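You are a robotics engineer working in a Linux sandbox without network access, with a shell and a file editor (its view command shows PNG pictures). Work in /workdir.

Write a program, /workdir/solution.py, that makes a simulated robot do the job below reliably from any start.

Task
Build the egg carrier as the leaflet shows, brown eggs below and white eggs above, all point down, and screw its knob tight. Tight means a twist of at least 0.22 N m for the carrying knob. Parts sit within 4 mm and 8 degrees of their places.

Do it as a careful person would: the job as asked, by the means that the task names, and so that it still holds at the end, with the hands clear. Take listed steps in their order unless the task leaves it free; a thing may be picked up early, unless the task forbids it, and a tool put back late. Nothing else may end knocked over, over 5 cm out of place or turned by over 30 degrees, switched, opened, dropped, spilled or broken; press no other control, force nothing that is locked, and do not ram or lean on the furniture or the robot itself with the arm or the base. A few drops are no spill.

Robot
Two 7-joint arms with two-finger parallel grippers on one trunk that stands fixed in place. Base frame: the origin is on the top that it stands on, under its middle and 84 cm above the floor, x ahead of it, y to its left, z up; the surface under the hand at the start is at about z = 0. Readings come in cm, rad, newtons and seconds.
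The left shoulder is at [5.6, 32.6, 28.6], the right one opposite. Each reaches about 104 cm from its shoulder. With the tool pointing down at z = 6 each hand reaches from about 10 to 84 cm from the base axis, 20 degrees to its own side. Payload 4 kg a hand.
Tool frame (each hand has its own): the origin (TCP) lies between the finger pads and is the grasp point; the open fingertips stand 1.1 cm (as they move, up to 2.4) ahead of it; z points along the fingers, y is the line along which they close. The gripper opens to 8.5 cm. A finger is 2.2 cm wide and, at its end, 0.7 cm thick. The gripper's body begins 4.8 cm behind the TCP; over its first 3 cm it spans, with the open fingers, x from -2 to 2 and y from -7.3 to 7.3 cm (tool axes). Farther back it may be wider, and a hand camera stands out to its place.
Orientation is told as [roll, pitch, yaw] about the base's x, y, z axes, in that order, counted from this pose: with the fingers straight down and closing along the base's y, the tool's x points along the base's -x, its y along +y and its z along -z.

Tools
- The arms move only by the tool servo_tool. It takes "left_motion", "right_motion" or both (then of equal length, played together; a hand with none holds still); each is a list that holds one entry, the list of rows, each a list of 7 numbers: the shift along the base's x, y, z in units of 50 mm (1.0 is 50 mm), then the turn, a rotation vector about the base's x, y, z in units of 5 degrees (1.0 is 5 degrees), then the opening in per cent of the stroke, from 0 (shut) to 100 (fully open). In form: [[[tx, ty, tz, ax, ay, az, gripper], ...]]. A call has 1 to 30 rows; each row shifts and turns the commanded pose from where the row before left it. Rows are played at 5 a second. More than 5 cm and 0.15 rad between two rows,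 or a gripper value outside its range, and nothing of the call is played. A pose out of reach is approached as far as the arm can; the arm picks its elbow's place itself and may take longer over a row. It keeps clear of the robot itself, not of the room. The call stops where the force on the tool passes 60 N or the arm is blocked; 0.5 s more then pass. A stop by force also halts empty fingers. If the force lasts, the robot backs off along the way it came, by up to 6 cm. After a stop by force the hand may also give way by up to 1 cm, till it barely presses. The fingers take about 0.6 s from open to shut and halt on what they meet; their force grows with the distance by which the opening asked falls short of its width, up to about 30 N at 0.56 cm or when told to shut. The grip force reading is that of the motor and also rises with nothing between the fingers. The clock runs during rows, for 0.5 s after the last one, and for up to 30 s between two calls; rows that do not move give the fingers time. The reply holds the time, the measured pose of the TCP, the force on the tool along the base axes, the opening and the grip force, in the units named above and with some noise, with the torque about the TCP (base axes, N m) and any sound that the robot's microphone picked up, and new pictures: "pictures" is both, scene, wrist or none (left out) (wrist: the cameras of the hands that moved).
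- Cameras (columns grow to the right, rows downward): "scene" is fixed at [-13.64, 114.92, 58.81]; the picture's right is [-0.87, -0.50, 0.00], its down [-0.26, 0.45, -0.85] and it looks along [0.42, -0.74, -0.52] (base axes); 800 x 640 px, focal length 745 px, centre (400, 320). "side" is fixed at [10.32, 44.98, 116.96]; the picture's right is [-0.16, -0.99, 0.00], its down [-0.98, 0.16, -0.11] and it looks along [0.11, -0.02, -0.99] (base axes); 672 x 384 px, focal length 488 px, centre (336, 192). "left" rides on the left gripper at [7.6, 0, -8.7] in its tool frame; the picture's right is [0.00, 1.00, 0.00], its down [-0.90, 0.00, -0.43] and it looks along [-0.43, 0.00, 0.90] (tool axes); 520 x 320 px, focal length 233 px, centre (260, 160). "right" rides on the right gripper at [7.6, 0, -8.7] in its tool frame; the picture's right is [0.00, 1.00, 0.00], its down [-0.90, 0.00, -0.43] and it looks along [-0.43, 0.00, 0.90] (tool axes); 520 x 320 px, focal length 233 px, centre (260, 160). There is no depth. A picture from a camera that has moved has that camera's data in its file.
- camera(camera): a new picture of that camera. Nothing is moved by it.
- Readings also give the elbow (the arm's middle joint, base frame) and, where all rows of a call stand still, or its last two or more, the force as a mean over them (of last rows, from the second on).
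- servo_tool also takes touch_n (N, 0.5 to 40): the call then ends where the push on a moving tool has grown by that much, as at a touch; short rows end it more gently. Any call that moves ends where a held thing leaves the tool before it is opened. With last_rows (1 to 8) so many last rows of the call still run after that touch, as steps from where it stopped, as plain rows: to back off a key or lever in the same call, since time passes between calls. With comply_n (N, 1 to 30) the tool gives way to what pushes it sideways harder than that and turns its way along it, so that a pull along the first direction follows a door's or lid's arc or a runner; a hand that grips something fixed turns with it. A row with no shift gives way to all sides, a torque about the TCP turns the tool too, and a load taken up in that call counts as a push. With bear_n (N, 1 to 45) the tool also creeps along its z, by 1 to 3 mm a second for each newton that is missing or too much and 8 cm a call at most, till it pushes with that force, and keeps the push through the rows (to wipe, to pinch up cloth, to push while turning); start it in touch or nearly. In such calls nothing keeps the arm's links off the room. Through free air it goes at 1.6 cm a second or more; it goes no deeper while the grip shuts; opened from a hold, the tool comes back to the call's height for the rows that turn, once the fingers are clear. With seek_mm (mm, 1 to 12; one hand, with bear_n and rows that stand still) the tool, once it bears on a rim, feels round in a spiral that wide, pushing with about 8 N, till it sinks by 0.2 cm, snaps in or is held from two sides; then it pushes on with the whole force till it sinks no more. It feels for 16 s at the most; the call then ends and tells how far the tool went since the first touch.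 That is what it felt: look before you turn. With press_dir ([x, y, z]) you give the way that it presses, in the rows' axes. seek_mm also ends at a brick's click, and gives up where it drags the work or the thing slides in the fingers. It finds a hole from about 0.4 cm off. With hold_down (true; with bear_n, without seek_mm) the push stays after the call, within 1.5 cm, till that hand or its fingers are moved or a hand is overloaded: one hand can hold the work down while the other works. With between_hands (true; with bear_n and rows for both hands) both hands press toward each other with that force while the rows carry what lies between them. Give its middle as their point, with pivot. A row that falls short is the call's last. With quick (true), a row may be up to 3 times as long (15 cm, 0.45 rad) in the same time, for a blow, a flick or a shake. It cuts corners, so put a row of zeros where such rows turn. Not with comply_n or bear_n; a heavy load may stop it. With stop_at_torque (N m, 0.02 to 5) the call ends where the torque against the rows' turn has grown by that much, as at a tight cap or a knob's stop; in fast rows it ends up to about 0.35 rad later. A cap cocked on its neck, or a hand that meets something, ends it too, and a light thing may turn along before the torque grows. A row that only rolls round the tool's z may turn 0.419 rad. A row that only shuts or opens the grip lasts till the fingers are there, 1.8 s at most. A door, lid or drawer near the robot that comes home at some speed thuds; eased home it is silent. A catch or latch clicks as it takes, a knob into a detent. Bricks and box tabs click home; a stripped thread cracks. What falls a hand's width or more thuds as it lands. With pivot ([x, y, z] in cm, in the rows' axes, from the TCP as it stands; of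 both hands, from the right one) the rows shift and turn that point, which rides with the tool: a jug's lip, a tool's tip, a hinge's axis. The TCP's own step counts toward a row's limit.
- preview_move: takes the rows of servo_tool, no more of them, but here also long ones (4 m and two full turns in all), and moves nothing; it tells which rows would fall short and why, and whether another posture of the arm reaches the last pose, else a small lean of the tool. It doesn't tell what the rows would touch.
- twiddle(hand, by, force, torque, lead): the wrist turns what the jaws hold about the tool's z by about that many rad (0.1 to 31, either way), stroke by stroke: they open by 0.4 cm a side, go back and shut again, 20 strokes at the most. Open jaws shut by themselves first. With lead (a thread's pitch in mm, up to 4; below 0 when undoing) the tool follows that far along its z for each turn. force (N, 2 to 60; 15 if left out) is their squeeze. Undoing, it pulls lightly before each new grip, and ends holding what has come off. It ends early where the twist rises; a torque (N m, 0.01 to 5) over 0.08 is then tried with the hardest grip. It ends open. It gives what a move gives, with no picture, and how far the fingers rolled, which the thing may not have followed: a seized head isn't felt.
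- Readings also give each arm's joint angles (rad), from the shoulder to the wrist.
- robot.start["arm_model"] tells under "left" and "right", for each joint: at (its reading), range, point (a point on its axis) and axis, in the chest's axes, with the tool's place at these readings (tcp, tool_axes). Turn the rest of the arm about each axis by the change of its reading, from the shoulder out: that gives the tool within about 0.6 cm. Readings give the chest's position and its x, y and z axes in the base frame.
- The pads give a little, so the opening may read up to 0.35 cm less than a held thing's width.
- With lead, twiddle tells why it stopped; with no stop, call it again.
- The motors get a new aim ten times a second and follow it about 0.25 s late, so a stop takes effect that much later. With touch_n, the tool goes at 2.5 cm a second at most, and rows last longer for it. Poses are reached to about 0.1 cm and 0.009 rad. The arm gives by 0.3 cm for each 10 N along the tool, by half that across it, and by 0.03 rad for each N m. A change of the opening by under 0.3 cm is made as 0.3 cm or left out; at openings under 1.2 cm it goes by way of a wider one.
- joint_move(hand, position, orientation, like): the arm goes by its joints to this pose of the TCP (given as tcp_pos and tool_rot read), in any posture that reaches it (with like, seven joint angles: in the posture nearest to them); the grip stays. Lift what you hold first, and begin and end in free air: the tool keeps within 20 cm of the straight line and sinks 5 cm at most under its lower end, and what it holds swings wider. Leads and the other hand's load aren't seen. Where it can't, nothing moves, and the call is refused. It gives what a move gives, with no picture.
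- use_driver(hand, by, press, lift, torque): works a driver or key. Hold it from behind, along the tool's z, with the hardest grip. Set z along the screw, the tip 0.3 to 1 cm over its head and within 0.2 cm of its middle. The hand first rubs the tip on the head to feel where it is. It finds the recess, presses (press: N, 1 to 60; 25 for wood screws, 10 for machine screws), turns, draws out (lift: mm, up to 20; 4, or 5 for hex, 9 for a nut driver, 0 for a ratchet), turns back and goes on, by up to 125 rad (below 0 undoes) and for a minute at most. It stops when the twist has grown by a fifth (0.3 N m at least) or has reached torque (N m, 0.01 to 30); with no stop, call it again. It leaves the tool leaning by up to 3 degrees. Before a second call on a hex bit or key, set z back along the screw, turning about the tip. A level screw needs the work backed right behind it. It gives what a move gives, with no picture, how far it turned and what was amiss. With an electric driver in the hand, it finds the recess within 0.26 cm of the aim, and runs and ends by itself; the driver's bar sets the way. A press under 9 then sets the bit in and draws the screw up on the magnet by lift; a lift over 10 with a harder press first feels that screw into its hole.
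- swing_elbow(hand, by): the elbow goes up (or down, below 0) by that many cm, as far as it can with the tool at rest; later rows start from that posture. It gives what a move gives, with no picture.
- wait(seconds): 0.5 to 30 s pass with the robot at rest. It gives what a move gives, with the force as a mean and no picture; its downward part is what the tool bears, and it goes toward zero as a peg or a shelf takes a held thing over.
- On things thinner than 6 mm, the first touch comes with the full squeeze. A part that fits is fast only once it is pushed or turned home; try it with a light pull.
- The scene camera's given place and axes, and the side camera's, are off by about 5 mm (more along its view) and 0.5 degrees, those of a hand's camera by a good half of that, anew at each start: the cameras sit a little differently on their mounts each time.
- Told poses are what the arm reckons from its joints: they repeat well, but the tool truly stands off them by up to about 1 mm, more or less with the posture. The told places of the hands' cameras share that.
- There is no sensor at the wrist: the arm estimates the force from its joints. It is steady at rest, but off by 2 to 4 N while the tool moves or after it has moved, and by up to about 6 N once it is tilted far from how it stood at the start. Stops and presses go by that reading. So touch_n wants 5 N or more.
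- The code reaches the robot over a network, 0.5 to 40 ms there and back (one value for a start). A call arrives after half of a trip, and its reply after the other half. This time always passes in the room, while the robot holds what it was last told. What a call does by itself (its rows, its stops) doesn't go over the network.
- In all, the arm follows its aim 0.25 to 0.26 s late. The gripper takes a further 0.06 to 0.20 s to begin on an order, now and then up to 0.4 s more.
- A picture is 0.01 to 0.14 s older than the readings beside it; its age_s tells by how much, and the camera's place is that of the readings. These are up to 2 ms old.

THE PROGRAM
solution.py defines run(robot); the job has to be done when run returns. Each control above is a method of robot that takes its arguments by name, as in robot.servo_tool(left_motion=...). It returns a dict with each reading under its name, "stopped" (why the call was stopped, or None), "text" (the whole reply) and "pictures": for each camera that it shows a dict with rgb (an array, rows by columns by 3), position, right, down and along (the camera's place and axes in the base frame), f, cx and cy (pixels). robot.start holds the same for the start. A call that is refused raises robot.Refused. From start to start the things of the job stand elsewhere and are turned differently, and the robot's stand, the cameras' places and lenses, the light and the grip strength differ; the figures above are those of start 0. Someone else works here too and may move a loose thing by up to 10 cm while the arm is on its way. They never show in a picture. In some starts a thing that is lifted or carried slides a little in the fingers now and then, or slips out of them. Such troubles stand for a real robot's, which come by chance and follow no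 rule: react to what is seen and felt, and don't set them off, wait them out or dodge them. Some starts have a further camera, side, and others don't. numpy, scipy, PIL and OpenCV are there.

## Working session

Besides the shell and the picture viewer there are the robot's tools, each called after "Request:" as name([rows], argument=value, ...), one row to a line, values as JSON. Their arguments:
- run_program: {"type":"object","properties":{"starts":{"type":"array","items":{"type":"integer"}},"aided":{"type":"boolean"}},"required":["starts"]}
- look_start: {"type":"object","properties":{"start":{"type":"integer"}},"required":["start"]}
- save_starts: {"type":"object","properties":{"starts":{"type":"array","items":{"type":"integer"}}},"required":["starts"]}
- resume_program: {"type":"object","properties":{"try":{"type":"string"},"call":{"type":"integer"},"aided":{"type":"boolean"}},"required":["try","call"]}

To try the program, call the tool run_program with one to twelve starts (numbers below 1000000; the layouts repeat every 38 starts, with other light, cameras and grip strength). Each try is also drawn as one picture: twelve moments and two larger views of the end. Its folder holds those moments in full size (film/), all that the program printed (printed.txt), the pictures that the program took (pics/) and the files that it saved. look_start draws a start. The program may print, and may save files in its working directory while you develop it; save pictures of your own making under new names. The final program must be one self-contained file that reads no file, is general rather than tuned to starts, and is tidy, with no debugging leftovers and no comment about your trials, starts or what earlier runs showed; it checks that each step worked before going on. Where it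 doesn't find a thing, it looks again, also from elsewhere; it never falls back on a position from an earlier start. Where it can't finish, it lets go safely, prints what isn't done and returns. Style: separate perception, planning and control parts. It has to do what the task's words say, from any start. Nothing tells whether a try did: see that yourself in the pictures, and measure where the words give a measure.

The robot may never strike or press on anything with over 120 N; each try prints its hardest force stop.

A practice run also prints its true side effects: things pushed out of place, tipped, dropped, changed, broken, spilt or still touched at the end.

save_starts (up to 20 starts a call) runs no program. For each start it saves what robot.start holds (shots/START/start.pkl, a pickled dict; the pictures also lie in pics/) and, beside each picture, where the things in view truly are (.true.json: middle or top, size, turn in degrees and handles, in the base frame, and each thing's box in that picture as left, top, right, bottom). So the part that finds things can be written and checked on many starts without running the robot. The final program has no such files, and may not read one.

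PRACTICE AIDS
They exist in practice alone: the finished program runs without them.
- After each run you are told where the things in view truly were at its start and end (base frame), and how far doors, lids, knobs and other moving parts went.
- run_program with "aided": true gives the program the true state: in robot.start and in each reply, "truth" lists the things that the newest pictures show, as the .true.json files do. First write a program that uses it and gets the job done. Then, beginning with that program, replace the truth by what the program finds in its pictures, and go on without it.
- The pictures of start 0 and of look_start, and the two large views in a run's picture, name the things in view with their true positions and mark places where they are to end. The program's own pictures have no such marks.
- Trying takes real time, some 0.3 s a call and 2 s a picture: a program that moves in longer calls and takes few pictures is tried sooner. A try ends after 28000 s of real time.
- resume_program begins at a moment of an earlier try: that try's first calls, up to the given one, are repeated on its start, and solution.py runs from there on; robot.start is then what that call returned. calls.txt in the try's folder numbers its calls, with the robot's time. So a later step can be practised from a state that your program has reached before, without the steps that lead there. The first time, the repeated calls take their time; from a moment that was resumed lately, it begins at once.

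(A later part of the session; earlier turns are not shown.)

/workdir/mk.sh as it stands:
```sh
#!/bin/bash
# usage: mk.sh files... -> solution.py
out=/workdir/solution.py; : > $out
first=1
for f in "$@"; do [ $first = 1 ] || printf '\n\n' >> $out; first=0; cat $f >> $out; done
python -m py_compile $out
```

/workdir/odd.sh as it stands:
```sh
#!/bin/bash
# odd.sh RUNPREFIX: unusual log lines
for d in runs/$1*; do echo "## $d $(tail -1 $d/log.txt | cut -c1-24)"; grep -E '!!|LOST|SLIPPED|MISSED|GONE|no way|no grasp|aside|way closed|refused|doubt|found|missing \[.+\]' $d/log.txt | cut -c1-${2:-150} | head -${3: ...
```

```bash
cd /workdir; ./mk.sh src/*.py; ./odd.sh 022 200 40; grep -E 'FAKE|slid (tray|stand)|  stand |TURN|turned|on post|PLACE|seated' runs/022_start118/log.txt | cut -c1-160
```

```text
## runs/022_start118 [699 p131 t1303 c110]   
[151 p28 t262 c41]   aside brown egg [24.09 64.72  4.61] lean 0.0
[244 p45 t408 c49]   GONE brown egg [32.6  79.7   4.54] lean 0.0 0.08
[244 p45 t408 c49]   GONE brown egg [26.58 79.69  4.56] lean 0.1 0.08
[244 p45 t408 c49]   GONE white egg [38.58 79.69  4.56] lean 0.0 0.16
[244 p45 t408 c49]   LOST [32.59 73.69  4.58]
[256 p48 t427 c51] found 13.0 ['brown egg [30.06 76.64  4.62] lean 0.0 (err [ 0.06 -0.06  0.02] true 0)', 'brown egg [24.04 76.64  4.61] lean 0.1 (err [ 0.04 -0.06  0.01] true 0)', 'white egg [36.06 7
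[61 p10 t105 c29]     stand [27.04 51.39  2.  ] lean 0.1 0.83
[61 p10 t105 c29] == PLACE short spacer [27.04 51.39  3.6 ]
[74 p13 t147 c32]   stand 0.68
[80 p14 t159 c33]   seated 0.03 tool off plan [-0.04 -0.02 -0.01]
[83 p15 t164 c33] == PLACE plate [27.04 51.39  5.7 ]
[102 p18 t191 c35]   stand 0.77
[108 p19 t203 c35]   seated 0.01 tool off plan [ 0.02 -0.01  0.03]
[111 p20 t207 c37] == PLACE brown egg [22.45 48.74  6.15]
[128 p23 t232 c38]   stand 0.81
[128 p23 t232 c39]   on post plate [27.04 51.39  5.7 ] lean 0.2 yaw 30.1 (err [ 0.04 -0.11 -0.  ] true 0 yaw 30.0) misfits [0.3  0.65 0.65]
[133 p24 t239 c39] FAKE stand [3.03 1.76 0.  ]
[133 p24 t239 c39] == PLACE brown egg [34.66 55.81  6.15]
[138 p25 t247 c40]   slid tray [33.1  70.7   2.36] by [ 0.01 -0.    0.  ] presence 0.77
[148 p27 t260 c40]   stand 0.09
[151 p28 t262 c40]   stand 0.08
[176 p32 t303 c42]   slid stand [30.   53.35  2.  ] by [-0.08  0.2   0.  ] presence 0.09
[176 p32 t303 c43]   slid stand [27.06 51.43  2.  ] by [-0.08 -0.02  0.  ] presence 0.66
[198 p35 t342 c44] == PLACE brown egg [31.64 54.09  6.15]
[200 p36 t345 c45]   slid tray [33.09 70.72  2.36] by [-0.01  0.02  0.  ] presence 0.72
[211 p38 t362 c46]   stand 0.51
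[211 p38 t362 c46]   on post plate [27.04 51.39  5.7 ] lean 3.7 yaw 28.3 (err [ 0.04 -0.11 -0.1 ] true 4 yaw 28.0) misfits [0.39 0.39 0.76]
[214 p39 t366 c46]   stand 0.63
[214 p39 t366 c46]   on post plate [27.04 51.39  5.71] lean 3.5 yaw 28.3 (err [ 0.04 -0.11 -0.09] true 4 yaw 28.0) misfits [0.36 0.77 0.77]
[217 p39 t372 c46]   turned 1.72 got 1.72
[220 p40 t374 c46] == PLACE brown egg [27.06 56.73  6.15]
[223 p41 t379 c48]   slid tray [33.1  70.69  2.36] by [ 0.01 -0.03  0.  ] presence 0.81
[233 p43 t393 c48]   stand 0.79
[233 p43 t393 c48]   on post plate [27.07 51.44  5.67] lean 1.0 yaw 30.8 (err [ 0.07 -0.16 -0.03] true 0 yaw 31.0) misfits [0.37 0.82 0.82]
[236 p43 t399 c48]   turned -0.79 got -0.79
[239 p44 t401 c48] FAKE tray
[239 p44 t401 c48] == PLACE brown egg [27.06 46.13  6.15]
[244 p45 t408 c49]   slid tray [35.59 73.76  2.36] by [-0.01  0.07 -0.  ] presence 0.1
[256 p48 t427 c51]   slid tray [35.53 73.66  2.36] by [-0.07 -0.03  0.  ] presence 0.12
[256 p48 t427 c51]   slid tray [33.07 70.63  2.36] by [0.04 0.01 0.  ] presence 0.81
[256 p48 t427 c51] == PLACE brown egg [27.06 46.13  6.15]
[261 p49 t437 c53]   slid tray [33.07 70.65  2.36] by [-0.    0.03  0.  ] presence 0.83
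[273 p51 t456 c53]   stand 0.73
[273 p51 t456 c53]   on post plate [27.07 51.43  5.67] lean 1.8 yaw 30.2 (err [ 0.07 -0.07 -0.03] true 2 yaw 30.0) misfits [0.43 0.86 0.78]
[278 p52 t464 c53] == PLACE brown egg [22.46 54.07  6.15]
[282 p53 t470 c54]   slid tray [33.07 70.63  2.36] by [-0.   -0.03 -0.  ] presence 0.68
[292 p55 t486 c55]   stand 0.75
[292 p55 t486 c55]   on post plate [27.09 51.38  5.69] lean 0.1 yaw 30.3 (err [ 0.09 -0.12 -0.01] true 0 yaw 30.0) misfits [0.41 0.84 0.84]
[297 p56 t493 c55] FAKE heading
[297 p56 t493 c55] == PLACE brown egg [31.66 48.81  6.15]
[301 p57 t499 c56]   slid tray [33.01 70.6   2.36] by [-0.05 -0.03  0.  ] presence 0.86
[315 p59 t521 c56]   stand 0.62
[315 p59 t521 c57]   on post plate [27.   51.44  5.69] lean 1.8 yaw 29.8 (err [-0.   -0.06 -0.01] true 2 yaw 30.0) misfits [0.58 0.86 0.88]
[318 p59 t528 c57]   turned 4.2 got 4.2
[345 p64 t567 c60]   on post plate [27.12 51.4   5.62] lean 0.4 yaw 33.4 (err [ 0.02 -0.1  -0.08] true 0 yaw 33.0) misfits [0.26 0.8  0.82]
[368 p67 t605 c62] == TURN BACK 3.4
[382 p69 t627 c63]   turned -3.4 got -3.4
[403 p73 t655 c66]   on post plate [27.08 51.41  5.62] lean 0.3 yaw 30.2 (err [ 0.08 -0.09 -0.08] true 0 yaw 30.0) misfits [0.31 0.81 0.82]
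[403 p73 t655 c66] == PLACE long spacer [27.06 51.43  8.9 ]
[416 p76 t678 c72]   stand 0.62
[422 p77 t690 c72]   seated 0.06 tool off plan [-0.05  0.   -0.08]
[425 p78 t693 c72] == PLACE plate [27.06 51.43 12.1 ]
[447 p81 t729 c75]   stand 0.5
[453 p82 t740 c75]   seated 0.04 tool off plan [-0.02  0.   -0.  ]
[456 p83 t742 c77] == PLACE white egg [22.47 48.78 12.55]
[465 p84 t762 c78]   slid tray [33.1  70.6   2.36] by [ 0.08 -0.    0.  ] presence 0.84
[474 p86 t774 c79]   stand 0.67
[474 p86 t774 c79]   on post plate [27.08 51.45 12.07] lean 0.1 yaw 30.0 (err [ 0.08 -0.05 -0.03] true 0 yaw 30.0) misfits [0.34 0.66 0.66]
[479 p87 t782 c79] == PLACE white egg [31.65 54.09 12.55]
[485 p88 t792 c81]   slid tray [33.04 70.58  2.36] by [-0.06 -0.02  0.  ] presence 0.85
[493 p90 t804 c81]   stand 0.63
[493 p90 t804 c81]   on post plate [27.05 51.4  12.11] lean 3.8 yaw 29.7 (err [ 0.05 -0.1  -0.09] true 4 yaw 30.0) misfits [0.46 0.46 0.77]
[498 p91 t812 c81] == PLACE white egg [27.09 56.73 12.55]
[500 p92 t815 c82]   slid tray [33.04 70.46  2.36] by [ 0.   -0.12  0.  ] presence 0.87
[507 p94 t824 c83]   stand 0.77
[507 p94 t824 c83]   on post plate [27.11 51.44 12.06] lean 1.7 yaw 31.1 (err [ 0.01 -0.06 -0.04] true 0 yaw 31.0) misfits [0.29 0.77 0.78]
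[510 p94 t830 c83]   turned -1.08 got -1.08
[513 p95 t832 c83] == PLACE white egg [27.06 46.13 12.55]
[516 p96 t838 c84]   slid tray [33.   70.48  2.36] by [-0.04  0.02  0.  ] presence 0.9
[530 p98 t860 c85]   stand 0.73
[530 p98 t860 c85]   on post plate [27.06 51.47 12.05] lean 2.4 yaw 30.9 (err [ 0.06 -0.03 -0.05] true 2 yaw 31.0) misfits [0.27 0.79 0.69]
[533 p98 t866 c85]   turned -0.9 got -0.9
[536 p99 t868 c85] == PLACE white egg [22.47 54.08 12.55]
[542 p100 t876 c86]   slid tray [32.96 70.39  2.36] by [-0.03 -0.09  0.  ] presence 0.92
[555 p102 t897 c87]   stand 0.8
[555 p102 t897 c87]   on post plate [27.08 51.37 12.06] lean 0.3 yaw 29.8 (err [-0.02 -0.13 -0.04] true 0 yaw 30.0) misfits [0.18 0.82 0.76]
[560 p103 t905 c87] == PLACE white egg [31.64 48.77 12.55]
[564 p104 t910 c88]   slid tray [33.04 70.35  2.36] by [ 0.08 -0.04 -0.  ] presence 0.9
[575 p106 t926 c88]   stand 0.71
[575 p106 t926 c89]   on post plate [27.   51.43 12.01] lean 1.9 yaw 29.9 (err [ 0.   -0.07 -0.09] true 1 yaw 30.0) misfits [0.18 0.8  0.84]
[597 p111 t958 c92]   on post plate [27.12 51.38 12.  ] lean 0.2 yaw 29.5 (err [ 0.02 -0.12 -0.1 ] true 0 yaw 30.0) misfits [0.23 0.77 0.8 ]
[597 p111 t958 c92] == PLACE long spacer [27.06 51.43 15.3 ]
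[613 p114 t990 c99]   stand 0.81
[619 p115 t1000 c100]   seated -0.09 tool off plan [ 0.02 -0.03 -0.14]
[622 p116 t1003 c100] == PLACE lid [27.06 51.43 18.5 ]
[638 p119 t1030 c104]   stand 0.72
[644 p120 t1039 c105]   seated -0.01 tool off plan [ 0.01 -0.01 -0.05]
[647 p121 t1041 c105] == PLACE knob [27.06 51.43 22.14]
[661 p124 t1064 c108]   stand 0.77
[666 p125 t1070 c108]   seated -0.15 tool off plan [ 0.01  0.05 -0.19]
```

View /workdir/runs/022_start118/film.png

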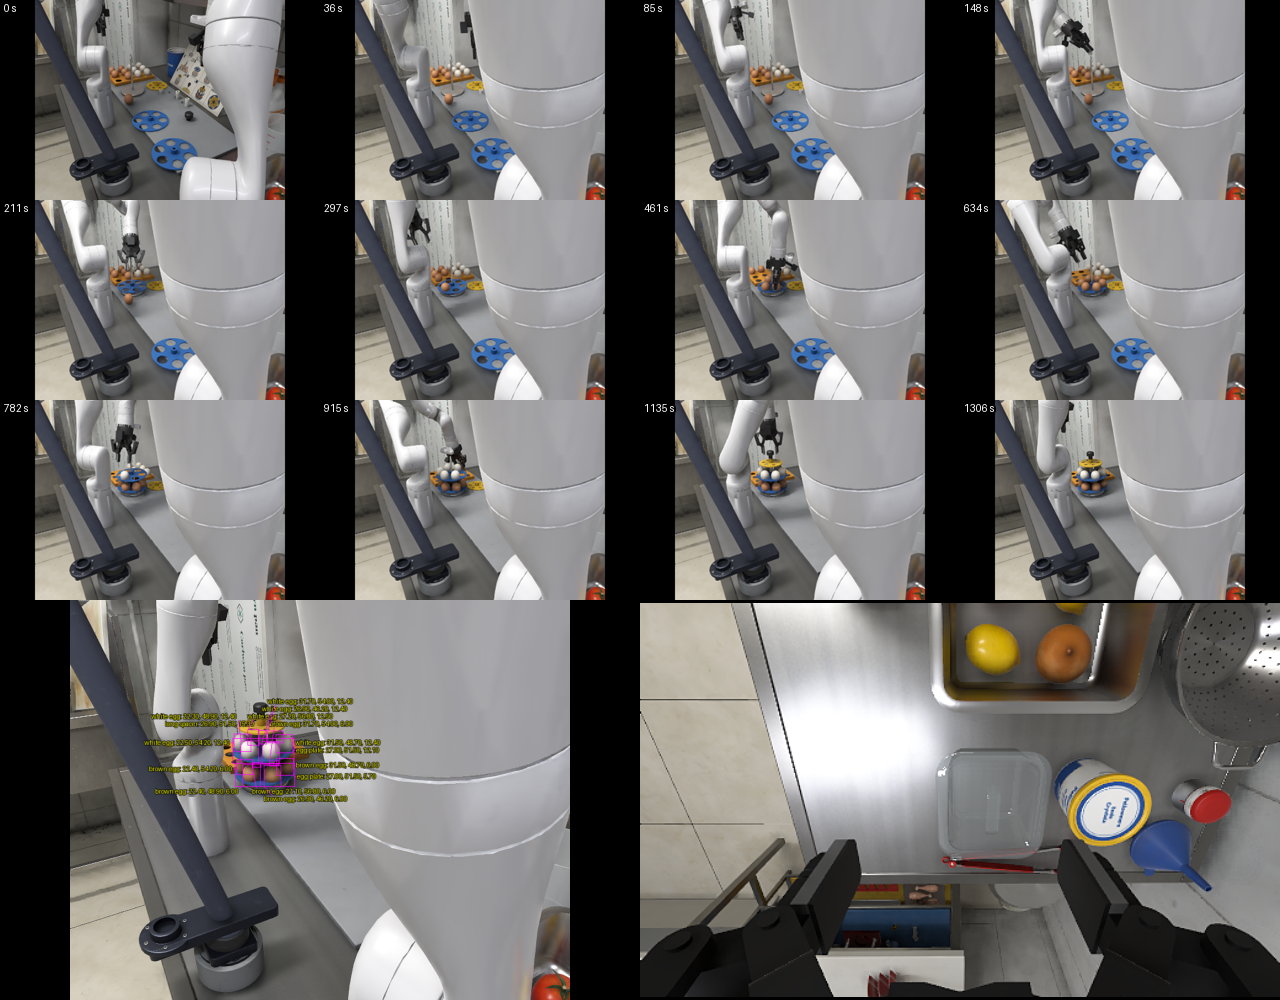

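```bash
cd /workdir && for r in runs/021* runs/022*; do echo "$r: $(grep -E 'built (lid|plate)' $r/log.txt | tail -4 | sed -E 's/.*built (lid|plate) \[([^]]*)\] lean [0-9.]+ yaw ([0-9.]+)( \(err.*yaw ([0-9.]+)\))?.*/\1 \3 \5;/' | tr '\n' ' ') | $(grep -E 'twist at' $r/log.txt | sed 's/.*fingers rolled//' | tr '\n' ' ')"; done; cat > mv.py <<'E'
import json,sys,glob,numpy as np
np.set_printoptions(precision=2,suppress=True,linewidth=200)
M=[dict(json.loads(l),run=f.split('/')[1]) for p in sys.argv[1:] for f in sorted(glob.glob(f'runs/{p}*/moves.txt')) for l in open(f)]
dq=np.array([np.abs(np.array(m['a'])-m['got']).max() for m in M]);dt=np.array([m['dt'] for m in M]);miss=np.array([np.abs(np.array(m['b'])-m['got']).max() for m in M])
follow=np.array([i>0 and M[i-1]['call']==m['call']-1 for i,m in enumerate(M)])
A=np.polyfit(dq[follow],dt[follow],1);res=dt-np.polyval(A,dq)
print(len(M),'fit',A,'miss pct',np.percentile(miss,[50,90,99,100]),'res pct (chained)',np.percentile(res[follow],[1,50,90,99,100]))
for i in np.argsort(-np.where(follow,res,-9))[:6]: m=M[i];print('slow',m['run'],m['call'],round(dq[i],2),round(dt[i],2),m['held'],np.array(m['a']),np.array(m['b']))
for i in np.argsort(-miss)[:5]: m=M[i];print('miss',m['run'],m['call'],round(miss[i],2),round(dt[i],2),m['held'],np.array(m['a']),np.array(m['b']),np.array(m['got']))
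for m in M:
    if m['stopped']: print('STOP',m['run'],m['call'],m['stopped'][:120])
E
python mv.py 022
```

```text
runs/021_start114: lid 30.3 ; plate 30.4 30.0; plate 27.9 29.0; lid 29.4 ;  | : 0.873 strokes: 3 
runs/021_start115: lid 29.9 ; plate 31.1 31.0; plate 28.7 30.0; lid 29.6 ;  | : 0.559 strokes: 2 
runs/021_start116: plate 29.4 ; plate 29.7 ;  | 
runs/021_start121: lid 29.6 ; plate 29.4 29.0; plate 30.2 29.0; lid 29.7 ;  | : 0.367 strokes: 2 
runs/021_start123: lid 31.4 ; plate 29.9 30.0; plate 28.3 29.0; lid 30.6 ;  | : 0.82 strokes: 2 
runs/021_start124: lid 29.2 ; plate 32.5 32.0; plate 28.4 29.0; lid 30.1 ;  | : 0.471 strokes: 2 
runs/021_start126: lid 29.5 ; plate 30.9 30.0; plate 29.7 30.0; lid 29.4 ;  | : 0.646 strokes: 2 
runs/021_start128: plate 30.0 31.0; plate 28.9 29.0;  | 
runs/021_start131: lid 30.2 ; plate 32.7 33.0; plate 29.6 30.0; lid 29.4 ;  | : 0.367 strokes: 2 
runs/021_start134: lid 29.6 ; plate 29.8 30.0; plate 28.8 30.0; lid 29.1 ;  | : 1.257 strokes: 3 
runs/021_start143: plate 30.1 30.0;  | 
runs/021_start146: lid 30.5 ; plate 30.0 30.0; plate 28.8 30.0; lid 30.1 ;  | : 1.257 strokes: 3 
runs/022_start118: lid 29.6 ; plate 29.1 29.0; plate 27.7 28.0; lid 28.8 ;  | : 0.454 strokes: 2 
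369 fit [2.85 0.69] miss pct [0.03 0.08 0.16 0.24] res pct (chained) [-0.2   0.01  0.09  0.24  0.45]
slow 022_start118 523 0.3 2.0 white egg [-1.12  0.28 -0.08  1.88 -0.38  0.67 -1.31] [-1.38  0.01 -0.35  1.95 -0.1   0.68 -1.  ]
slow 022_start118 5 0.41 2.2 None [-1.13  0.42  0.19  1.42 -0.08  1.31 -1.81] [-1.1   0.39  0.13  1.39 -0.05  1.36 -1.38]
slow 022_start118 524 0.31 1.9 white egg [-1.32  0.01 -0.28  1.95 -0.09  0.68 -1.01] [-1.58 -0.26 -0.53  2.02  0.15  0.69 -0.66]
slow 022_start118 610 0.49 2.3 long spacer [-1.92 -0.51 -1.42  2.17 -0.85  1.19 -2.23] [-2.04 -0.02 -1.48  2.09 -0.53  1.27 -1.84]
slow 022_start118 270 0.43 2.1 brown egg [-1.34  0.26 -0.69  2.12  0.23  0.76 -0.55] [-1.33  0.18 -1.18  2.22  0.64  0.7  -0.33]
slow 022_start118 415 0.12 1.2 long spacer [-1.8   0.98 -1.2   1.53  0.06  1.86  2.04] [-1.69  0.93 -1.16  1.54  0.08  1.74  2.11]
miss 022_start118 327 0.24 1.4 None [-1.87  0.98 -2.15  2.22  0.67  1.49  0.73] [-1.94  1.14 -2.4   2.18  0.89  1.94  0.57] [-2.15  0.98 -2.27  2.18  0.88  1.7   0.81]
miss 022_start118 371 0.23 1.8 None [-0.54 -0.05 -0.26  2.25  0.57  1.2   0.56] [-1.    0.03 -0.21  2.15  0.34  1.3   0.2 ] [-0.78  0.03  0.02  2.15  0.34  1.29  0.21]
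miss 022_start118 337 0.17 2.6 None [-1.55  0.18  0.01  2.15 -0.5   1.14 -0.77] [-1.61  0.01 -0.19  2.22 -0.48  1.06 -1.27] [-1.44  0.01 -0.02  2.22 -0.48  1.06 -1.27]
miss 022_start118 526 0.17 1.7 white egg [-1.49 -0.14 -0.87  2.08  0.34  0.96 -0.45] [-1.59 -0.05 -1.33  2.12  0.44  1.21 -0.14] [-1.42 -0.03 -1.19  2.12  0.46  1.23 -0.17]
miss 022_start118 15 0.15 2.0 None [-1.04  0.07 -0.13  1.72 -0.12  1.52  2.01] [-0.89  0.02  0.    1.78 -0.16  1.55  2.49] [-1.04  0.03 -0.15  1.77 -0.16  1.55  2.48]
```

Request:
run_program(starts=[155,160,171,173,175,177,178,179,183,187,188,189], aided=true)

```text
start 155: the program ran to its end; ended at 1517 s after 778 calls; force stops 0; side effects: none; picture: runs/023_start155/film.png
truly, at the start (base frame, cm): short spacer middle [39.1, 57.5, 2.4], turned 162.0 degrees; egg plate middle [36.7, 43.8, 2.5], turned 9.0 degrees; brown egg middle [24.0, 96.8, 4.6], turned -90.0 degrees; brown egg middle [24.0, 90.8, 4.6], turned -90.0 degrees; brown egg middle [43.3, 74.6, 4.2], turned 68.0 degrees; brown egg middle [30.0, 96.8, 4.6], turned -90.0 degrees; brown egg middle [30.0, 90.8, 4.6], turned -90.0 degrees; brown egg middle [20.0, 58.8, 4.2], turned -164.0 degrees; long spacer middle [29.0, 61.3, 3.5], turned -60.0 degrees; egg plate middle [18.8, 17.3, 2.5], turned -92.0 degrees; white egg middle [36.0, 96.8, 4.6], turned -90.0 degrees; white egg middle [36.0, 90.8, 4.6], turned -90.0 degrees; white egg middle [36.0, 84.8, 4.6], turned -90.0 degrees; white egg middle [47.2, 67.5, 4.2], turned -8.0 degrees; white egg middle [42.0, 90.8, 4.6], turned -90.0 degrees; white egg middle [53.8, 95.8, 2.2], turned 63.0 degrees
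truly, at the end (base frame, cm): short spacer middle [26.9, 71.7, 3.6], turned -139.0 degrees; egg plate middle [27.0, 71.6, 5.7], turned 29.0 degrees; brown egg middle [22.4, 69.0, 6.1], turned -179.0 degrees; brown egg middle [27.1, 76.9, 6.1], turned 84.0 degrees; brown egg middle [31.6, 68.9, 6.0], turned 138.0 degrees; brown egg middle [31.7, 74.2, 6.0], turned 152.0 degrees; brown egg middle [27.0, 66.3, 6.0], turned -12.0 degrees; brown egg middle [22.5, 74.3, 6.1], turned -159.0 degrees; long spacer middle [27.0, 71.7, 8.9], turned 123.0 degrees; egg plate middle [27.0, 71.6, 12.1], turned -152.0 degrees; white egg middle [27.2, 76.9, 12.5], turned -139.0 degrees; white egg middle [22.5, 74.4, 12.5], turned -141.0 degrees; white egg middle [31.7, 74.1, 12.4], turned -118.0 degrees; white egg middle [22.4, 69.1, 12.4], turned 65.0 degrees; white egg middle [31.5, 68.8, 12.4], turned -4.0 degrees; white egg middle [26.9, 66.3, 12.4], turned 144.0 degrees

start 160: the program ran to its end; ended at 1314 s after 684 calls; force stops 0; side effects: none; picture: runs/023_start160/film.png
truly, at the start (base frame, cm): short spacer middle [25.3, 40.2, 2.4], turned 168.0 degrees; egg plate middle [29.2, 21.3, 2.5], turned 179.0 degrees; brown egg middle [24.0, 76.8, 4.6], turned -90.0 degrees; brown egg middle [24.0, 70.8, 4.6], turned -90.0 degrees; brown egg middle [24.0, 64.8, 4.6], turned -90.0 degrees; brown egg middle [30.0, 76.8, 4.6], turned -90.0 degrees; brown egg middle [30.0, 70.8, 4.6], turned -90.0 degrees; brown egg middle [19.8, 39.8, 4.2], turned 113.0 degrees; long spacer middle [32.8, 33.1, 3.5], turned 126.0 degrees; egg plate middle [32.2, -7.6, 2.4], turned 65.0 degrees; white egg middle [36.0, 76.8, 4.6], turned -90.0 degrees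; white egg middle [36.0, 70.8, 4.6], turned -90.0 degrees; white egg middle [36.0, 64.8, 4.6], turned -90.0 degrees; white egg middle [42.0, 76.8, 4.6], turned -90.0 degrees; white egg middle [42.0, 70.8, 4.6], turned -90.0 degrees; white egg middle [36.4, 40.1, 4.2], turned 155.0 degrees
truly, at the end (base frame, cm): short spacer middle [27.1, 51.3, 3.6], turned -100.0 degrees; egg plate middle [27.2, 51.4, 5.7], turned -90.0 degrees; brown egg middle [22.6, 54.0, 6.0], turned 26.0 degrees; brown egg middle [27.1, 56.6, 6.0], turned -79.0 degrees; brown egg middle [31.7, 54.0, 6.0], turned -116.0 degrees; brown egg middle [31.8, 48.7, 6.0], turned 26.0 degrees; brown egg middle [27.2, 46.1, 6.0], turned 101.0 degrees; brown egg middle [22.6, 48.7, 6.0], turned -160.0 degrees; long spacer middle [27.1, 51.3, 8.9], turned -20.0 degrees; egg plate middle [27.1, 51.4, 12.1], turned 90.0 degrees; white egg middle [22.5, 54.0, 12.4], turned -153.0 degrees; white egg middle [27.1, 56.7, 12.4], turned -119.0 degrees; white egg middle [31.7, 54.1, 12.4], turned -116.0 degrees; white egg middle [31.7, 48.8, 12.4], turned -41.0 degrees; white egg middle [27.1, 46.1, 12.4], turned 34.0 degrees; white egg middle [22.5, 48.7, 12.4], turned 19.0 degrees

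start 171: the program ran to its end; ended at 1438 s after 747 calls; force stops 0; side effects: none; picture: runs/023_start171/film.png
truly, at the start (base frame, cm): short spacer middle [18.4, 15.0, 2.4], turned -2.0 degrees; egg plate middle [38.5, -3.5, 2.5], turned -90.0 degrees; brown egg middle [24.0, 56.8, 4.6], turned -90.0 degrees; brown egg middle [24.0, 50.8, 4.6], turned -90.0 degrees; brown egg middle [24.0, 44.8, 4.6], turned -90.0 degrees; brown egg middle [6.6, 53.8, 2.3], turned 53.0 degrees; brown egg middle [24.0, 20.0, 4.2], turned 165.0 degrees; brown egg middle [30.0, 44.8, 4.6], turned -90.0 degrees; long spacer middle [25.6, -7.3, 3.5], turned -1.0 degrees; egg plate middle [28.1, -26.5, 2.5], turned 179.0 degrees; white egg middle [36.0, 56.8, 4.6], turned -90.0 degrees; white egg middle [36.0, 50.8, 4.6], turned -90.0 degrees; white egg middle [36.0, 44.8, 4.6], turned -90.0 degrees; white egg middle [42.0, 56.8, 4.6], turned -90.0 degrees; white egg middle [42.0, 50.8, 4.6], turned -90.0 degrees; white egg middle [42.0, 44.8, 4.6], turned -90.0 degrees
truly, at the end (base frame, cm): short spacer middle [27.0, 31.5, 3.6], turned 0.0 degrees; egg plate middle [27.0, 31.5, 5.7], turned 29.0 degrees; brown egg middle [27.1, 36.8, 6.1], turned -109.0 degrees; brown egg middle [31.7, 34.1, 6.1], turned -107.0 degrees; brown egg middle [22.4, 28.9, 6.1], turned -108.0 degrees; brown egg middle [26.9, 26.2, 6.0], turned -56.0 degrees; brown egg middle [22.5, 34.3, 6.0], turned -66.0 degrees; brown egg middle [31.6, 28.8, 6.0], turned 92.0 degrees; long spacer middle [27.1, 31.5, 15.3], turned -177.0 degrees; egg plate middle [27.1, 31.5, 12.1], turned 29.0 degrees; white egg middle [27.1, 36.8, 12.4], turned 123.0 degrees; white egg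 middle [22.4, 28.9, 12.5], turned 93.0 degrees; white egg middle [22.5, 34.2, 12.4], turned -132.0 degrees; white egg middle [27.0, 26.2, 12.4], turned -12.0 degrees; white egg middle [31.7, 34.2, 12.4], turned 178.0 degrees; white egg middle [31.6, 28.8, 12.4], turned 47.0 degrees

start 173: the program ran to its end; ended at 1208 s after 610 calls; force stops 0; side effects: none; picture: runs/023_start173/film.png
truly, at the start (base frame, cm): short spacer middle [22.7, 49.7, 2.4], turned -84.0 degrees; egg plate middle [38.5, 36.5, 2.5], turned -90.0 degrees; brown egg middle [24.0, 96.8, 4.6], turned -90.0 degrees; brown egg middle [24.0, 90.8, 4.6], turned -90.0 degrees; brown egg middle [21.1, 61.0, 4.2], turned -150.0 degrees; brown egg middle [30.0, 96.8, 4.6], turned -90.0 degrees; brown egg middle [30.0, 90.8, 4.6], turned -90.0 degrees; brown egg middle [30.0, 84.8, 4.6], turned -90.0 degrees; long spacer middle [32.5, 47.3, 3.5], turned -51.0 degrees; egg plate middle [24.5, 16.1, 2.5], turned 0.0 degrees; white egg middle [36.0, 96.8, 4.6], turned -90.0 degrees; white egg middle [36.0, 90.8, 4.6], turned -90.0 degrees; white egg middle [36.0, 84.8, 4.6], turned -90.0 degrees; white egg middle [42.0, 96.8, 4.6], turned -90.0 degrees; white egg middle [42.0, 90.8, 4.6], turned -90.0 degrees; white egg middle [32.4, 59.3, 4.2], turned 111.0 degrees
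truly, at the end (base frame, cm): egg plate middle [27.0, 71.5, 5.7], turned -29.0 degrees; brown egg middle [22.4, 68.8, 6.0], turned -115.0 degrees; brown egg middle [27.1, 66.2, 6.0], turned 170.0 degrees; brown egg middle [22.3, 74.1, 6.1], turned -57.0 degrees; brown egg middle [31.5, 74.2, 6.0], turned 177.0 degrees; brown egg middle [26.9, 76.8, 6.0], turned 102.0 degrees; brown egg middle [31.7, 68.9, 6.0], turned -59.0 degrees; long spacer middle [27.0, 71.5, 8.9], turned 2.0 degrees; egg plate middle [27.0, 71.5, 12.1], turned 89.0 degrees; white egg middle [22.4, 68.9, 12.5], turned -177.0 degrees; white egg middle [27.1, 76.8, 12.5], turned 110.0 degrees; white egg middle [31.6, 68.7, 12.4], turned 49.0 degrees; white egg middle [31.7, 74.0, 12.5], turned 165.0 degrees; white egg middle [26.9, 66.2, 12.4], turned -79.0 degrees; white egg middle [22.5, 74.2, 12.4], turned 138.0 degrees; long spacer middle [27.0, 71.5, 15.3], turned -32.0 degrees

start 175: the program ran to its end; ended at 1448 s after 759 calls; force stops 0; side effects: none; picture: runs/023_start175/film.png
truly, at the start (base frame, cm): short spacer middle [39.4, 32.3, 2.4], turned 93.0 degrees; egg plate middle [38.5, 16.5, 2.5], turned -90.0 degrees; brown egg middle [24.0, 76.8, 4.6], turned -90.0 degrees; brown egg middle [33.0, 39.9, 4.2], turned 154.0 degrees; brown egg middle [24.0, 64.8, 4.6], turned -90.0 degrees; brown egg middle [30.0, 76.8, 4.6], turned -90.0 degrees; brown egg middle [30.0, 70.8, 4.6], turned -90.0 degrees; brown egg middle [30.0, 64.8, 4.6], turned -90.0 degrees; long spacer middle [36.4, 26.8, 3.5], turned 164.0 degrees; egg plate middle [23.6, -6.3, 2.5], turned -38.0 degrees; white egg middle [9.5, 53.8, 2.2], turned 19.0 degrees; white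 egg middle [36.0, 70.8, 4.6], turned -90.0 degrees; white egg middle [36.0, 64.8, 4.6], turned -90.0 degrees; white egg middle [42.0, 76.8, 4.6], turned -90.0 degrees; white egg middle [42.0, 70.8, 4.6], turned -90.0 degrees; white egg middle [42.0, 64.8, 4.6], turned -90.0 degrees
truly, at the end (base frame, cm): short spacer middle [27.0, 51.6, 3.6], turned 111.0 degrees; egg plate middle [27.0, 51.5, 5.7], turned -31.0 degrees; brown egg middle [22.5, 54.2, 6.0], turned 26.0 degrees; brown egg middle [22.4, 49.0, 6.1], turned -176.0 degrees; brown egg middle [27.1, 56.8, 6.0], turned -35.0 degrees; brown egg middle [31.6, 48.8, 6.0], turned 25.0 degrees; brown egg middle [27.0, 46.2, 6.0], turned 100.0 degrees; brown egg middle [31.7, 54.1, 6.1], turned -130.0 degrees; long spacer middle [27.1, 51.5, 15.3], turned 158.0 degrees; egg plate middle [27.1, 51.5, 12.1], turned 29.0 degrees; white egg middle [22.5, 54.2, 12.4], turned -110.0 degrees; white egg middle [27.2, 56.8, 12.4], turned -125.0 degrees; white egg middle [22.4, 49.0, 12.4], turned 175.0 degrees; white egg middle [27.0, 46.2, 12.5], turned 69.0 degrees; white egg middle [31.6, 48.8, 12.5], turned -92.0 degrees; white egg middle [31.7, 54.1, 12.4], turned -162.0 degrees

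start 177: the program ran to its end; ended at 1602 s after 952 calls; force stops 0; side effects: none; picture: runs/023_start177/film.png
truly, at the start (base frame, cm): short spacer middle [38.4, 35.8, 2.4], turned -17.0 degrees; egg plate middle [38.5, 16.5, 2.5], turned -90.0 degrees; brown egg middle [24.0, 76.8, 4.6], turned -90.0 degrees; brown egg middle [24.0, 70.8, 4.6], turned -90.0 degrees; brown egg middle [24.0, 64.8, 4.6], turned -90.0 degrees; brown egg middle [30.0, 76.8, 4.6], turned -90.0 degrees; brown egg middle [30.0, 70.8, 4.6], turned -90.0 degrees; brown egg middle [21.5, 31.3, 4.2], turned 7.0 degrees; long spacer middle [15.8, 41.6, 1.0], turned 90.0 degrees; egg plate middle [20.7, -5.6, 2.5], turned 133.0 degrees; white egg middle [36.0, 76.8, 4.6], turned -90.0 degrees; white egg middle [36.0, 70.8, 4.6], turned -90.0 degrees; white egg middle [36.0, 64.8, 4.6], turned -90.0 degrees; white egg middle [42.0, 76.8, 4.6], turned -90.0 degrees; white egg middle [42.0, 70.8, 4.6], turned -90.0 degrees; white egg middle [42.0, 64.8, 4.6], turned -90.0 degrees
truly, at the end (base frame, cm): short spacer middle [27.0, 51.4, 3.6], turned 17.0 degrees; egg plate middle [27.0, 51.5, 5.7], turned 150.0 degrees; brown egg middle [22.4, 54.1, 6.0], turned 27.0 degrees; brown egg middle [27.0, 46.2, 6.0], turned -103.0 degrees; brown egg middle [31.6, 54.2, 6.0], turned -116.0 degrees; brown egg middle [31.6, 48.9, 6.0], turned 28.0 degrees; brown egg middle [27.0, 56.8, 6.0], turned -80.0 degrees; brown egg middle [22.4, 48.8, 6.0], turned 88.0 degrees; long spacer middle [15.8, 41.6, 1.0], turned 90.0 degrees; egg plate middle [20.7, -5.6, 2.5], turned 133.0 degrees; white egg middle [36.1, 76.9, 4.6], turned -90.0 degrees; white egg middle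 [36.1, 70.9, 4.6], turned -90.0 degrees; white egg middle [36.1, 64.9, 4.6], turned -90.0 degrees; white egg middle [42.1, 76.8, 4.6], turned -91.0 degrees; white egg middle [42.1, 70.8, 4.6], turned -90.0 degrees; white egg middle [42.1, 64.8, 4.6], turned -90.0 degrees
A brown egg seems to sit askew, and can't be reached again between its neighbours.
Traceback (most recent call last):
  File "solution.py", line 2438, in run
    job.build()
    ~~~~~~~~~^^
  File "solution.py", line 2304, in build
    self.fill_plate(kind)
    ~~~~~~~~~~~~~~~^^^^^^
  File "solution.py", line 2333, in fill_plate
    raise Stuck(f"the {kind}s don't all sit well")
<run_path>.Stuck: the brown eggs don't all sit well
Not finished: the brown eggs don't all sit well.  Still to be put in: brown egg, brown egg, long spacer, plate, white egg, white egg, white egg, white egg, white egg, white egg, long spacer, lid, knob.

start 178: the program ran to its end; ended at 1689 s after 930 calls; force stops 0; side effects: none; picture: runs/023_start178/film.png
truly, at the start (base frame, cm): short spacer middle [40.1, 44.2, 2.4], turned -15.0 degrees; egg plate middle [38.5, 26.5, 2.5], turned -90.0 degrees; brown egg middle [24.0, 86.8, 4.6], turned -90.0 degrees; brown egg middle [24.0, 80.8, 4.6], turned -90.0 degrees; brown egg middle [24.0, 74.8, 4.6], turned -90.0 degrees; brown egg middle [30.0, 86.8, 4.6], turned -90.0 degrees; brown egg middle [26.2, 49.4, 4.2], turned 29.0 degrees; brown egg middle [30.0, 74.8, 4.6], turned -90.0 degrees; long spacer middle [31.0, 40.9, 3.5], turned -110.0 degrees; egg plate middle [17.7, 11.9, 2.5], turned -178.0 degrees; white egg middle [36.0, 86.8, 4.6], turned -90.0 degrees; white egg middle [36.0, 80.8, 4.6], turned -90.0 degrees; white egg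 middle [35.9, 49.5, 4.2], turned 159.0 degrees; white egg middle [42.0, 86.8, 4.6], turned -90.0 degrees; white egg middle [42.0, 80.8, 4.6], turned -90.0 degrees; white egg middle [42.0, 74.8, 4.6], turned -90.0 degrees
truly, at the end (base frame, cm): short spacer middle [27.1, 61.5, 3.6], turned -137.0 degrees; egg plate middle [27.0, 61.5, 5.7], turned -30.0 degrees; brown egg middle [22.4, 58.8, 6.0], turned 90.0 degrees; brown egg middle [31.6, 58.9, 6.0], turned -131.0 degrees; brown egg middle [22.4, 64.1, 6.0], turned 162.0 degrees; brown egg middle [31.6, 64.2, 6.0], turned 155.0 degrees; brown egg middle [27.0, 66.8, 6.0], turned 32.0 degrees; brown egg middle [27.0, 56.2, 6.0], turned 101.0 degrees; long spacer middle [27.1, 61.5, 8.9], turned -54.0 degrees; egg plate middle [27.0, 61.5, 12.1], turned -31.0 degrees; white egg middle [22.4, 58.9, 12.5], turned -152.0 degrees; white egg middle [22.5, 64.2, 12.4], turned -132.0 degrees; white egg middle [27.1, 66.8, 12.4], turned 123.0 degrees; white egg middle [31.7, 64.1, 12.4], turned 175.0 degrees; white egg middle [31.6, 58.8, 12.4], turned 2.0 degrees; white egg middle [27.0, 56.2, 12.5], turned 20.0 degrees

start 179: the program ran to its end; ended at 1356 s after 708 calls; force stops 0; side effects: none; picture: runs/023_start179/film.png
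truly, at the start (base frame, cm): short spacer middle [45.8, 43.6, 2.4], turned -7.0 degrees; egg plate middle [22.8, 32.1, 2.5], turned 38.0 degrees; brown egg middle [24.0, 76.8, 4.6], turned -90.0 degrees; brown egg middle [24.0, 70.8, 4.6], turned -90.0 degrees; brown egg middle [12.6, 69.8, 2.2], turned 94.0 degrees; brown egg middle [30.0, 76.8, 4.6], turned -90.0 degrees; brown egg middle [7.2, 80.6, 2.3], turned -140.0 degrees; brown egg middle [11.7, 57.5, 2.1], turned 44.0 degrees; long spacer middle [39.6, 11.3, 3.5], turned 2.0 degrees; egg plate middle [22.0, 0.1, 2.5], turned -19.0 degrees; white egg middle [36.0, 76.8, 4.6], turned -90.0 degrees; white egg middle [36.0, 70.8, 4.6], turned -90.0 degrees; white egg middle [36.0, 64.8, 4.6], turned -90.0 degrees; white egg middle [42.0, 76.8, 4.6], turned -90.0 degrees; white egg middle [42.0, 70.8, 4.6], turned -90.0 degrees; white egg middle [42.0, 64.8, 4.6], turned -90.0 degrees
truly, at the end (base frame, cm): egg plate middle [27.0, 51.5, 5.7], turned 90.0 degrees; brown egg middle [27.1, 56.7, 6.1], turned -112.0 degrees; brown egg middle [22.4, 48.8, 6.0], turned -71.0 degrees; brown egg middle [22.5, 54.1, 6.0], turned -131.0 degrees; brown egg middle [31.7, 54.1, 6.1], turned -179.0 degrees; brown egg middle [31.6, 48.8, 6.1], turned -121.0 degrees; brown egg middle [27.0, 46.1, 6.0], turned 56.0 degrees; long spacer middle [27.0, 51.5, 15.3], turned 106.0 degrees; egg plate middle [27.0, 51.5, 12.1], turned 29.0 degrees; white egg middle [27.1, 56.8, 12.4], turned -147.0 degrees; white egg middle [22.5, 54.2, 12.5], turned -139.0 degrees; white egg middle [22.4, 48.9, 12.4], turned -95.0 degrees; white egg middle [27.0, 46.2, 12.5], turned 2.0 degrees; white egg middle [31.6, 48.7, 12.5], turned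 -28.0 degrees; white egg middle [31.7, 54.1, 12.4], turned 153.0 degrees; long spacer middle [27.0, 51.5, 8.9], turned 144.0 degrees

start 183: the program ran to its end; ended at 1914 s after 1127 calls; force stops 0; side effects: none; picture: runs/023_start183/film.png
truly, at the start (base frame, cm): short spacer middle [33.0, 52.4, 2.4], turned 174.0 degrees; egg plate middle [38.5, 36.5, 2.5], turned -90.0 degrees; brown egg middle [24.0, 96.8, 4.6], turned -90.0 degrees; brown egg middle [24.0, 90.8, 4.6], turned -90.0 degrees; brown egg middle [24.0, 84.8, 4.6], turned -90.0 degrees; brown egg middle [30.0, 96.8, 4.6], turned -90.0 degrees; brown egg middle [30.0, 90.8, 4.6], turned -90.0 degrees; brown egg middle [30.0, 84.8, 4.6], turned -90.0 degrees; long spacer middle [37.4, 24.0, 3.5], turned -29.0 degrees; egg plate middle [25.1, 15.6, 2.5], turned -170.0 degrees; white egg middle [36.0, 96.8, 4.6], turned -90.0 degrees; white egg middle [36.0, 90.8, 4.6], turned -90.0 degrees; white egg middle [36.0, 84.8, 4.6], turned -90.0 degrees; white egg middle [42.0, 96.8, 4.6], turned -90.0 degrees; white egg middle [42.0, 90.8, 4.6], turned -90.0 degrees; white egg middle [36.3, 57.4, 4.2], turned 167.0 degrees
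truly, at the end (base frame, cm): short spacer middle [27.0, 71.5, 3.6], turned -155.0 degrees; egg plate middle [27.1, 71.5, 5.7], turned -30.0 degrees; brown egg middle [22.5, 68.8, 6.1], turned -111.0 degrees; brown egg middle [27.1, 66.2, 6.1], turned 175.0 degrees; brown egg middle [22.5, 74.1, 6.0], turned -131.0 degrees; brown egg middle [31.7, 74.1, 6.0], turned 176.0 degrees; brown egg middle [27.1, 76.8, 6.1], turned 178.0 degrees; brown egg middle [31.7, 68.8, 6.0], turned 48.0 degrees; long spacer middle [27.0, 71.5, 8.9], turned 15.0 degrees; egg plate middle [27.1, 71.5, 12.1], turned -149.0 degrees; white egg middle [22.4, 74.1, 12.5], turned 125.0 degrees; white egg middle [27.0, 76.8, 12.5], turned -163.0 degrees; white egg middle [31.6, 74.2, 12.5], turned -100.0 degrees; white egg middle [31.7, 68.9, 12.5], turned -50.0 degrees; white egg middle [27.1, 66.2, 12.4], turned -123.0 degrees; white egg middle [22.5, 68.8, 12.5], turned -156.0 degrees
Traceback (most recent call last):
  File "solution.py", line 2438, in run
    job.build()
    ~~~~~~~~~^^
  File "solution.py", line 2308, in build
    self.place(self.world.next_on_post(kind))
    ~~~~~~~~~~^^^^^^^^^^^^^^^^^^^^^^^^^^^^^^^
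  File "solution.py", line 2365, in place
    if self._move_toward(goal) and self._confirm(goal):
       ~~~~~~~~~~~~~~~~~^^^^^^
  File "solution.py", line 2388, in _move_toward
    raise Stuck(f"a {goal.kind} wasn't found")
<run_path>.Stuck: a long spacer wasn't found
Not finished: a long spacer wasn't found.  Still to be put in: long spacer, lid, knob.

start 187: the program ran to its end; ended at 1308 s after 686 calls; force stops 0; side effects: none; picture: runs/023_start187/film.png
truly, at the start (base frame, cm): short spacer middle [30.7, 18.1, 2.4], turned 41.0 degrees; egg plate middle [38.5, -3.5, 2.5], turned -90.0 degrees; brown egg middle [24.0, 56.8, 4.6], turned -90.0 degrees; brown egg middle [24.0, 50.8, 4.6], turned -90.0 degrees; brown egg middle [24.0, 44.8, 4.6], turned -90.0 degrees; brown egg middle [30.0, 56.8, 4.6], turned -90.0 degrees; brown egg middle [30.0, 50.8, 4.6], turned -90.0 degrees; brown egg middle [30.0, 44.8, 4.6], turned -90.0 degrees; long spacer middle [46.7, 18.1, 3.5], turned 19.0 degrees; egg plate middle [18.5, 1.9, 2.5], turned 84.0 degrees; white egg middle [36.0, 56.8, 4.6], turned -90.0 degrees; white egg middle [36.0, 50.8, 4.6], turned -90.0 degrees; white egg middle [37.4, 14.6, 4.2], turned 141.0 degrees; white egg middle [42.0, 56.8, 4.6], turned -90.0 degrees; white egg middle [42.0, 50.8, 4.6], turned -90.0 degrees; white egg middle [52.6, 51.5, 2.1], turned -69.0 degrees
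truly, at the end (base frame, cm): short spacer middle [27.0, 31.5, 3.6], turned 71.0 degrees; egg plate middle [27.0, 31.5, 12.1], turned 29.0 degrees; brown egg middle [27.0, 26.2, 6.0], turned -125.0 degrees; brown egg middle [22.4, 28.9, 6.0], turned 107.0 degrees; brown egg middle [22.5, 34.2, 6.0], turned -132.0 degrees; brown egg middle [27.1, 36.8, 6.1], turned 158.0 degrees; brown egg middle [31.7, 34.1, 6.0], turned -115.0 degrees; brown egg middle [31.6, 28.8, 6.0], turned 93.0 degrees; long spacer middle [27.0, 31.5, 15.3], turned 89.0 degrees; egg plate middle [27.1, 31.5, 5.7], turned 29.0 degrees; white egg middle [31.7, 34.1, 12.4], turned -139.0 degrees; white egg middle [31.6, 28.7, 12.4], turned 45.0 degrees; white egg middle [22.6, 34.3, 12.4], turned -42.0 degrees; white egg middle [27.2, 36.8, 12.5], turned 176.0 degrees; white egg middle [22.4, 28.9, 12.4], turned 83.0 degrees; white egg middle [26.9, 26.2, 12.4], turned 32.0 degrees

start 188: the program ran to its end; ended at 1363 s after 712 calls; force stops 0; side effects: none; picture: runs/023_start188/film.png
truly, at the start (base frame, cm): short spacer middle [47.8, 18.9, 2.4], turned 127.0 degrees; egg plate middle [39.4, 0.5, 2.5], turned 93.0 degrees; brown egg middle [24.0, 66.8, 4.6], turned -90.0 degrees; brown egg middle [24.0, 60.8, 4.6], turned -90.0 degrees; brown egg middle [24.0, 54.8, 4.6], turned -90.0 degrees; brown egg middle [30.0, 66.8, 4.6], turned -90.0 degrees; brown egg middle [30.0, 60.8, 4.6], turned -90.0 degrees; brown egg middle [30.0, 54.8, 4.6], turned -90.0 degrees; long spacer middle [21.6, 23.5, 3.5], turned 71.0 degrees; egg plate middle [18.6, -10.8, 2.5], turned -146.0 degrees; white egg middle [36.0, 66.8, 4.6], turned -90.0 degrees; white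 egg middle [52.8, 54.2, 2.1], turned 119.0 degrees; white egg middle [37.3, 39.7, 4.2], turned -156.0 degrees; white egg middle [42.0, 66.8, 4.6], turned -90.0 degrees; white egg middle [44.9, 43.8, 4.2], turned -140.0 degrees; white egg middle [37.2, 47.6, 4.2], turned 178.0 degrees
truly, at the end (base frame, cm): short spacer middle [27.0, 41.5, 3.6], turned 113.0 degrees; egg plate middle [27.0, 41.5, 5.7], turned -30.0 degrees; brown egg middle [22.4, 44.1, 6.1], turned 15.0 degrees; brown egg middle [27.1, 36.1, 6.0], turned 82.0 degrees; brown egg middle [22.5, 38.8, 6.0], turned 109.0 degrees; brown egg middle [31.7, 38.9, 6.0], turned 27.0 degrees; brown egg middle [27.0, 46.8, 6.0], turned -123.0 degrees; brown egg middle [31.6, 44.1, 6.0], turned -137.0 degrees; long spacer middle [27.0, 41.5, 8.9], turned 125.0 degrees; egg plate middle [27.1, 41.6, 12.1], turned -90.0 degrees; white egg middle [27.1, 36.3, 12.4], turned -11.0 degrees; white egg middle [31.6, 38.9, 12.4], turned -110.0 degrees; white egg middle [22.5, 38.9, 12.4], turned 178.0 degrees; white egg middle [22.5, 44.2, 12.4], turned 138.0 degrees; white egg middle [27.1, 46.9, 12.4], turned -168.0 degrees; white egg middle [31.6, 44.2, 12.4], turned 177.0 degrees
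A brown egg seems to sit askew, and can't be reached again between its neighbours.

start 189: the program ran to its end; ended at 1411 s after 712 calls; force stops 0; side effects: none; picture: runs/023_start189/film.png
truly, at the start (base frame, cm): short spacer middle [27.9, 34.6, 2.4], turned -47.0 degrees; egg plate middle [38.5, 16.5, 2.5], turned -90.0 degrees; brown egg middle [24.0, 76.8, 4.6], turned -90.0 degrees; brown egg middle [24.0, 70.8, 4.6], turned -90.0 degrees; brown egg middle [24.0, 64.8, 4.6], turned -90.0 degrees; brown egg middle [30.0, 76.8, 4.6], turned -90.0 degrees; brown egg middle [9.0, 64.8, 2.3], turned -135.0 degrees; brown egg middle [30.0, 64.8, 4.6], turned -90.0 degrees; long spacer middle [23.6, 26.5, 3.5], turned 40.0 degrees; egg plate middle [29.3, -7.2, 2.5], turned -90.0 degrees; white egg middle [36.0, 76.8, 4.6], turned -90.0 degrees; white egg middle [36.0, 70.8, 4.6], turned -90.0 degrees; white egg middle [36.0, 64.8, 4.6], turned -90.0 degrees; white egg middle [42.0, 76.8, 4.6], turned -90.0 degrees; white egg middle [42.0, 70.8, 4.6], turned -90.0 degrees; white egg middle [42.0, 64.8, 4.6], turned -90.0 degrees
truly, at the end (base frame, cm): short spacer middle [27.0, 51.5, 3.6], turned 35.0 degrees; egg plate middle [26.9, 51.5, 5.7], turned 150.0 degrees; brown egg middle [22.3, 54.1, 6.0], turned 49.0 degrees; brown egg middle [26.9, 56.8, 6.0], turned 104.0 degrees; brown egg middle [22.4, 48.9, 6.0], turned -69.0 degrees; brown egg middle [27.0, 46.2, 6.0], turned 79.0 degrees; brown egg middle [31.5, 48.9, 6.0], turned 94.0 degrees; brown egg middle [31.5, 54.2, 6.1], turned -153.0 degrees; long spacer middle [27.0, 51.5, 8.9], turned 64.0 degrees; egg plate middle [27.0, 51.5, 12.1], turned -91.0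 degrees; white egg middle [22.4, 54.3, 12.4], turned 115.0 degrees; white egg middle [27.1, 56.8, 12.5], turned -113.0 degrees; white egg middle [22.3, 49.0, 12.4], turned 156.0 degrees; white egg middle [31.5, 48.7, 12.5], turned 16.0 degrees; white egg middle [26.9, 46.2, 12.4], turned 10.0 degrees; white egg middle [31.7, 54.1, 12.4], turned 176.0 degrees
```

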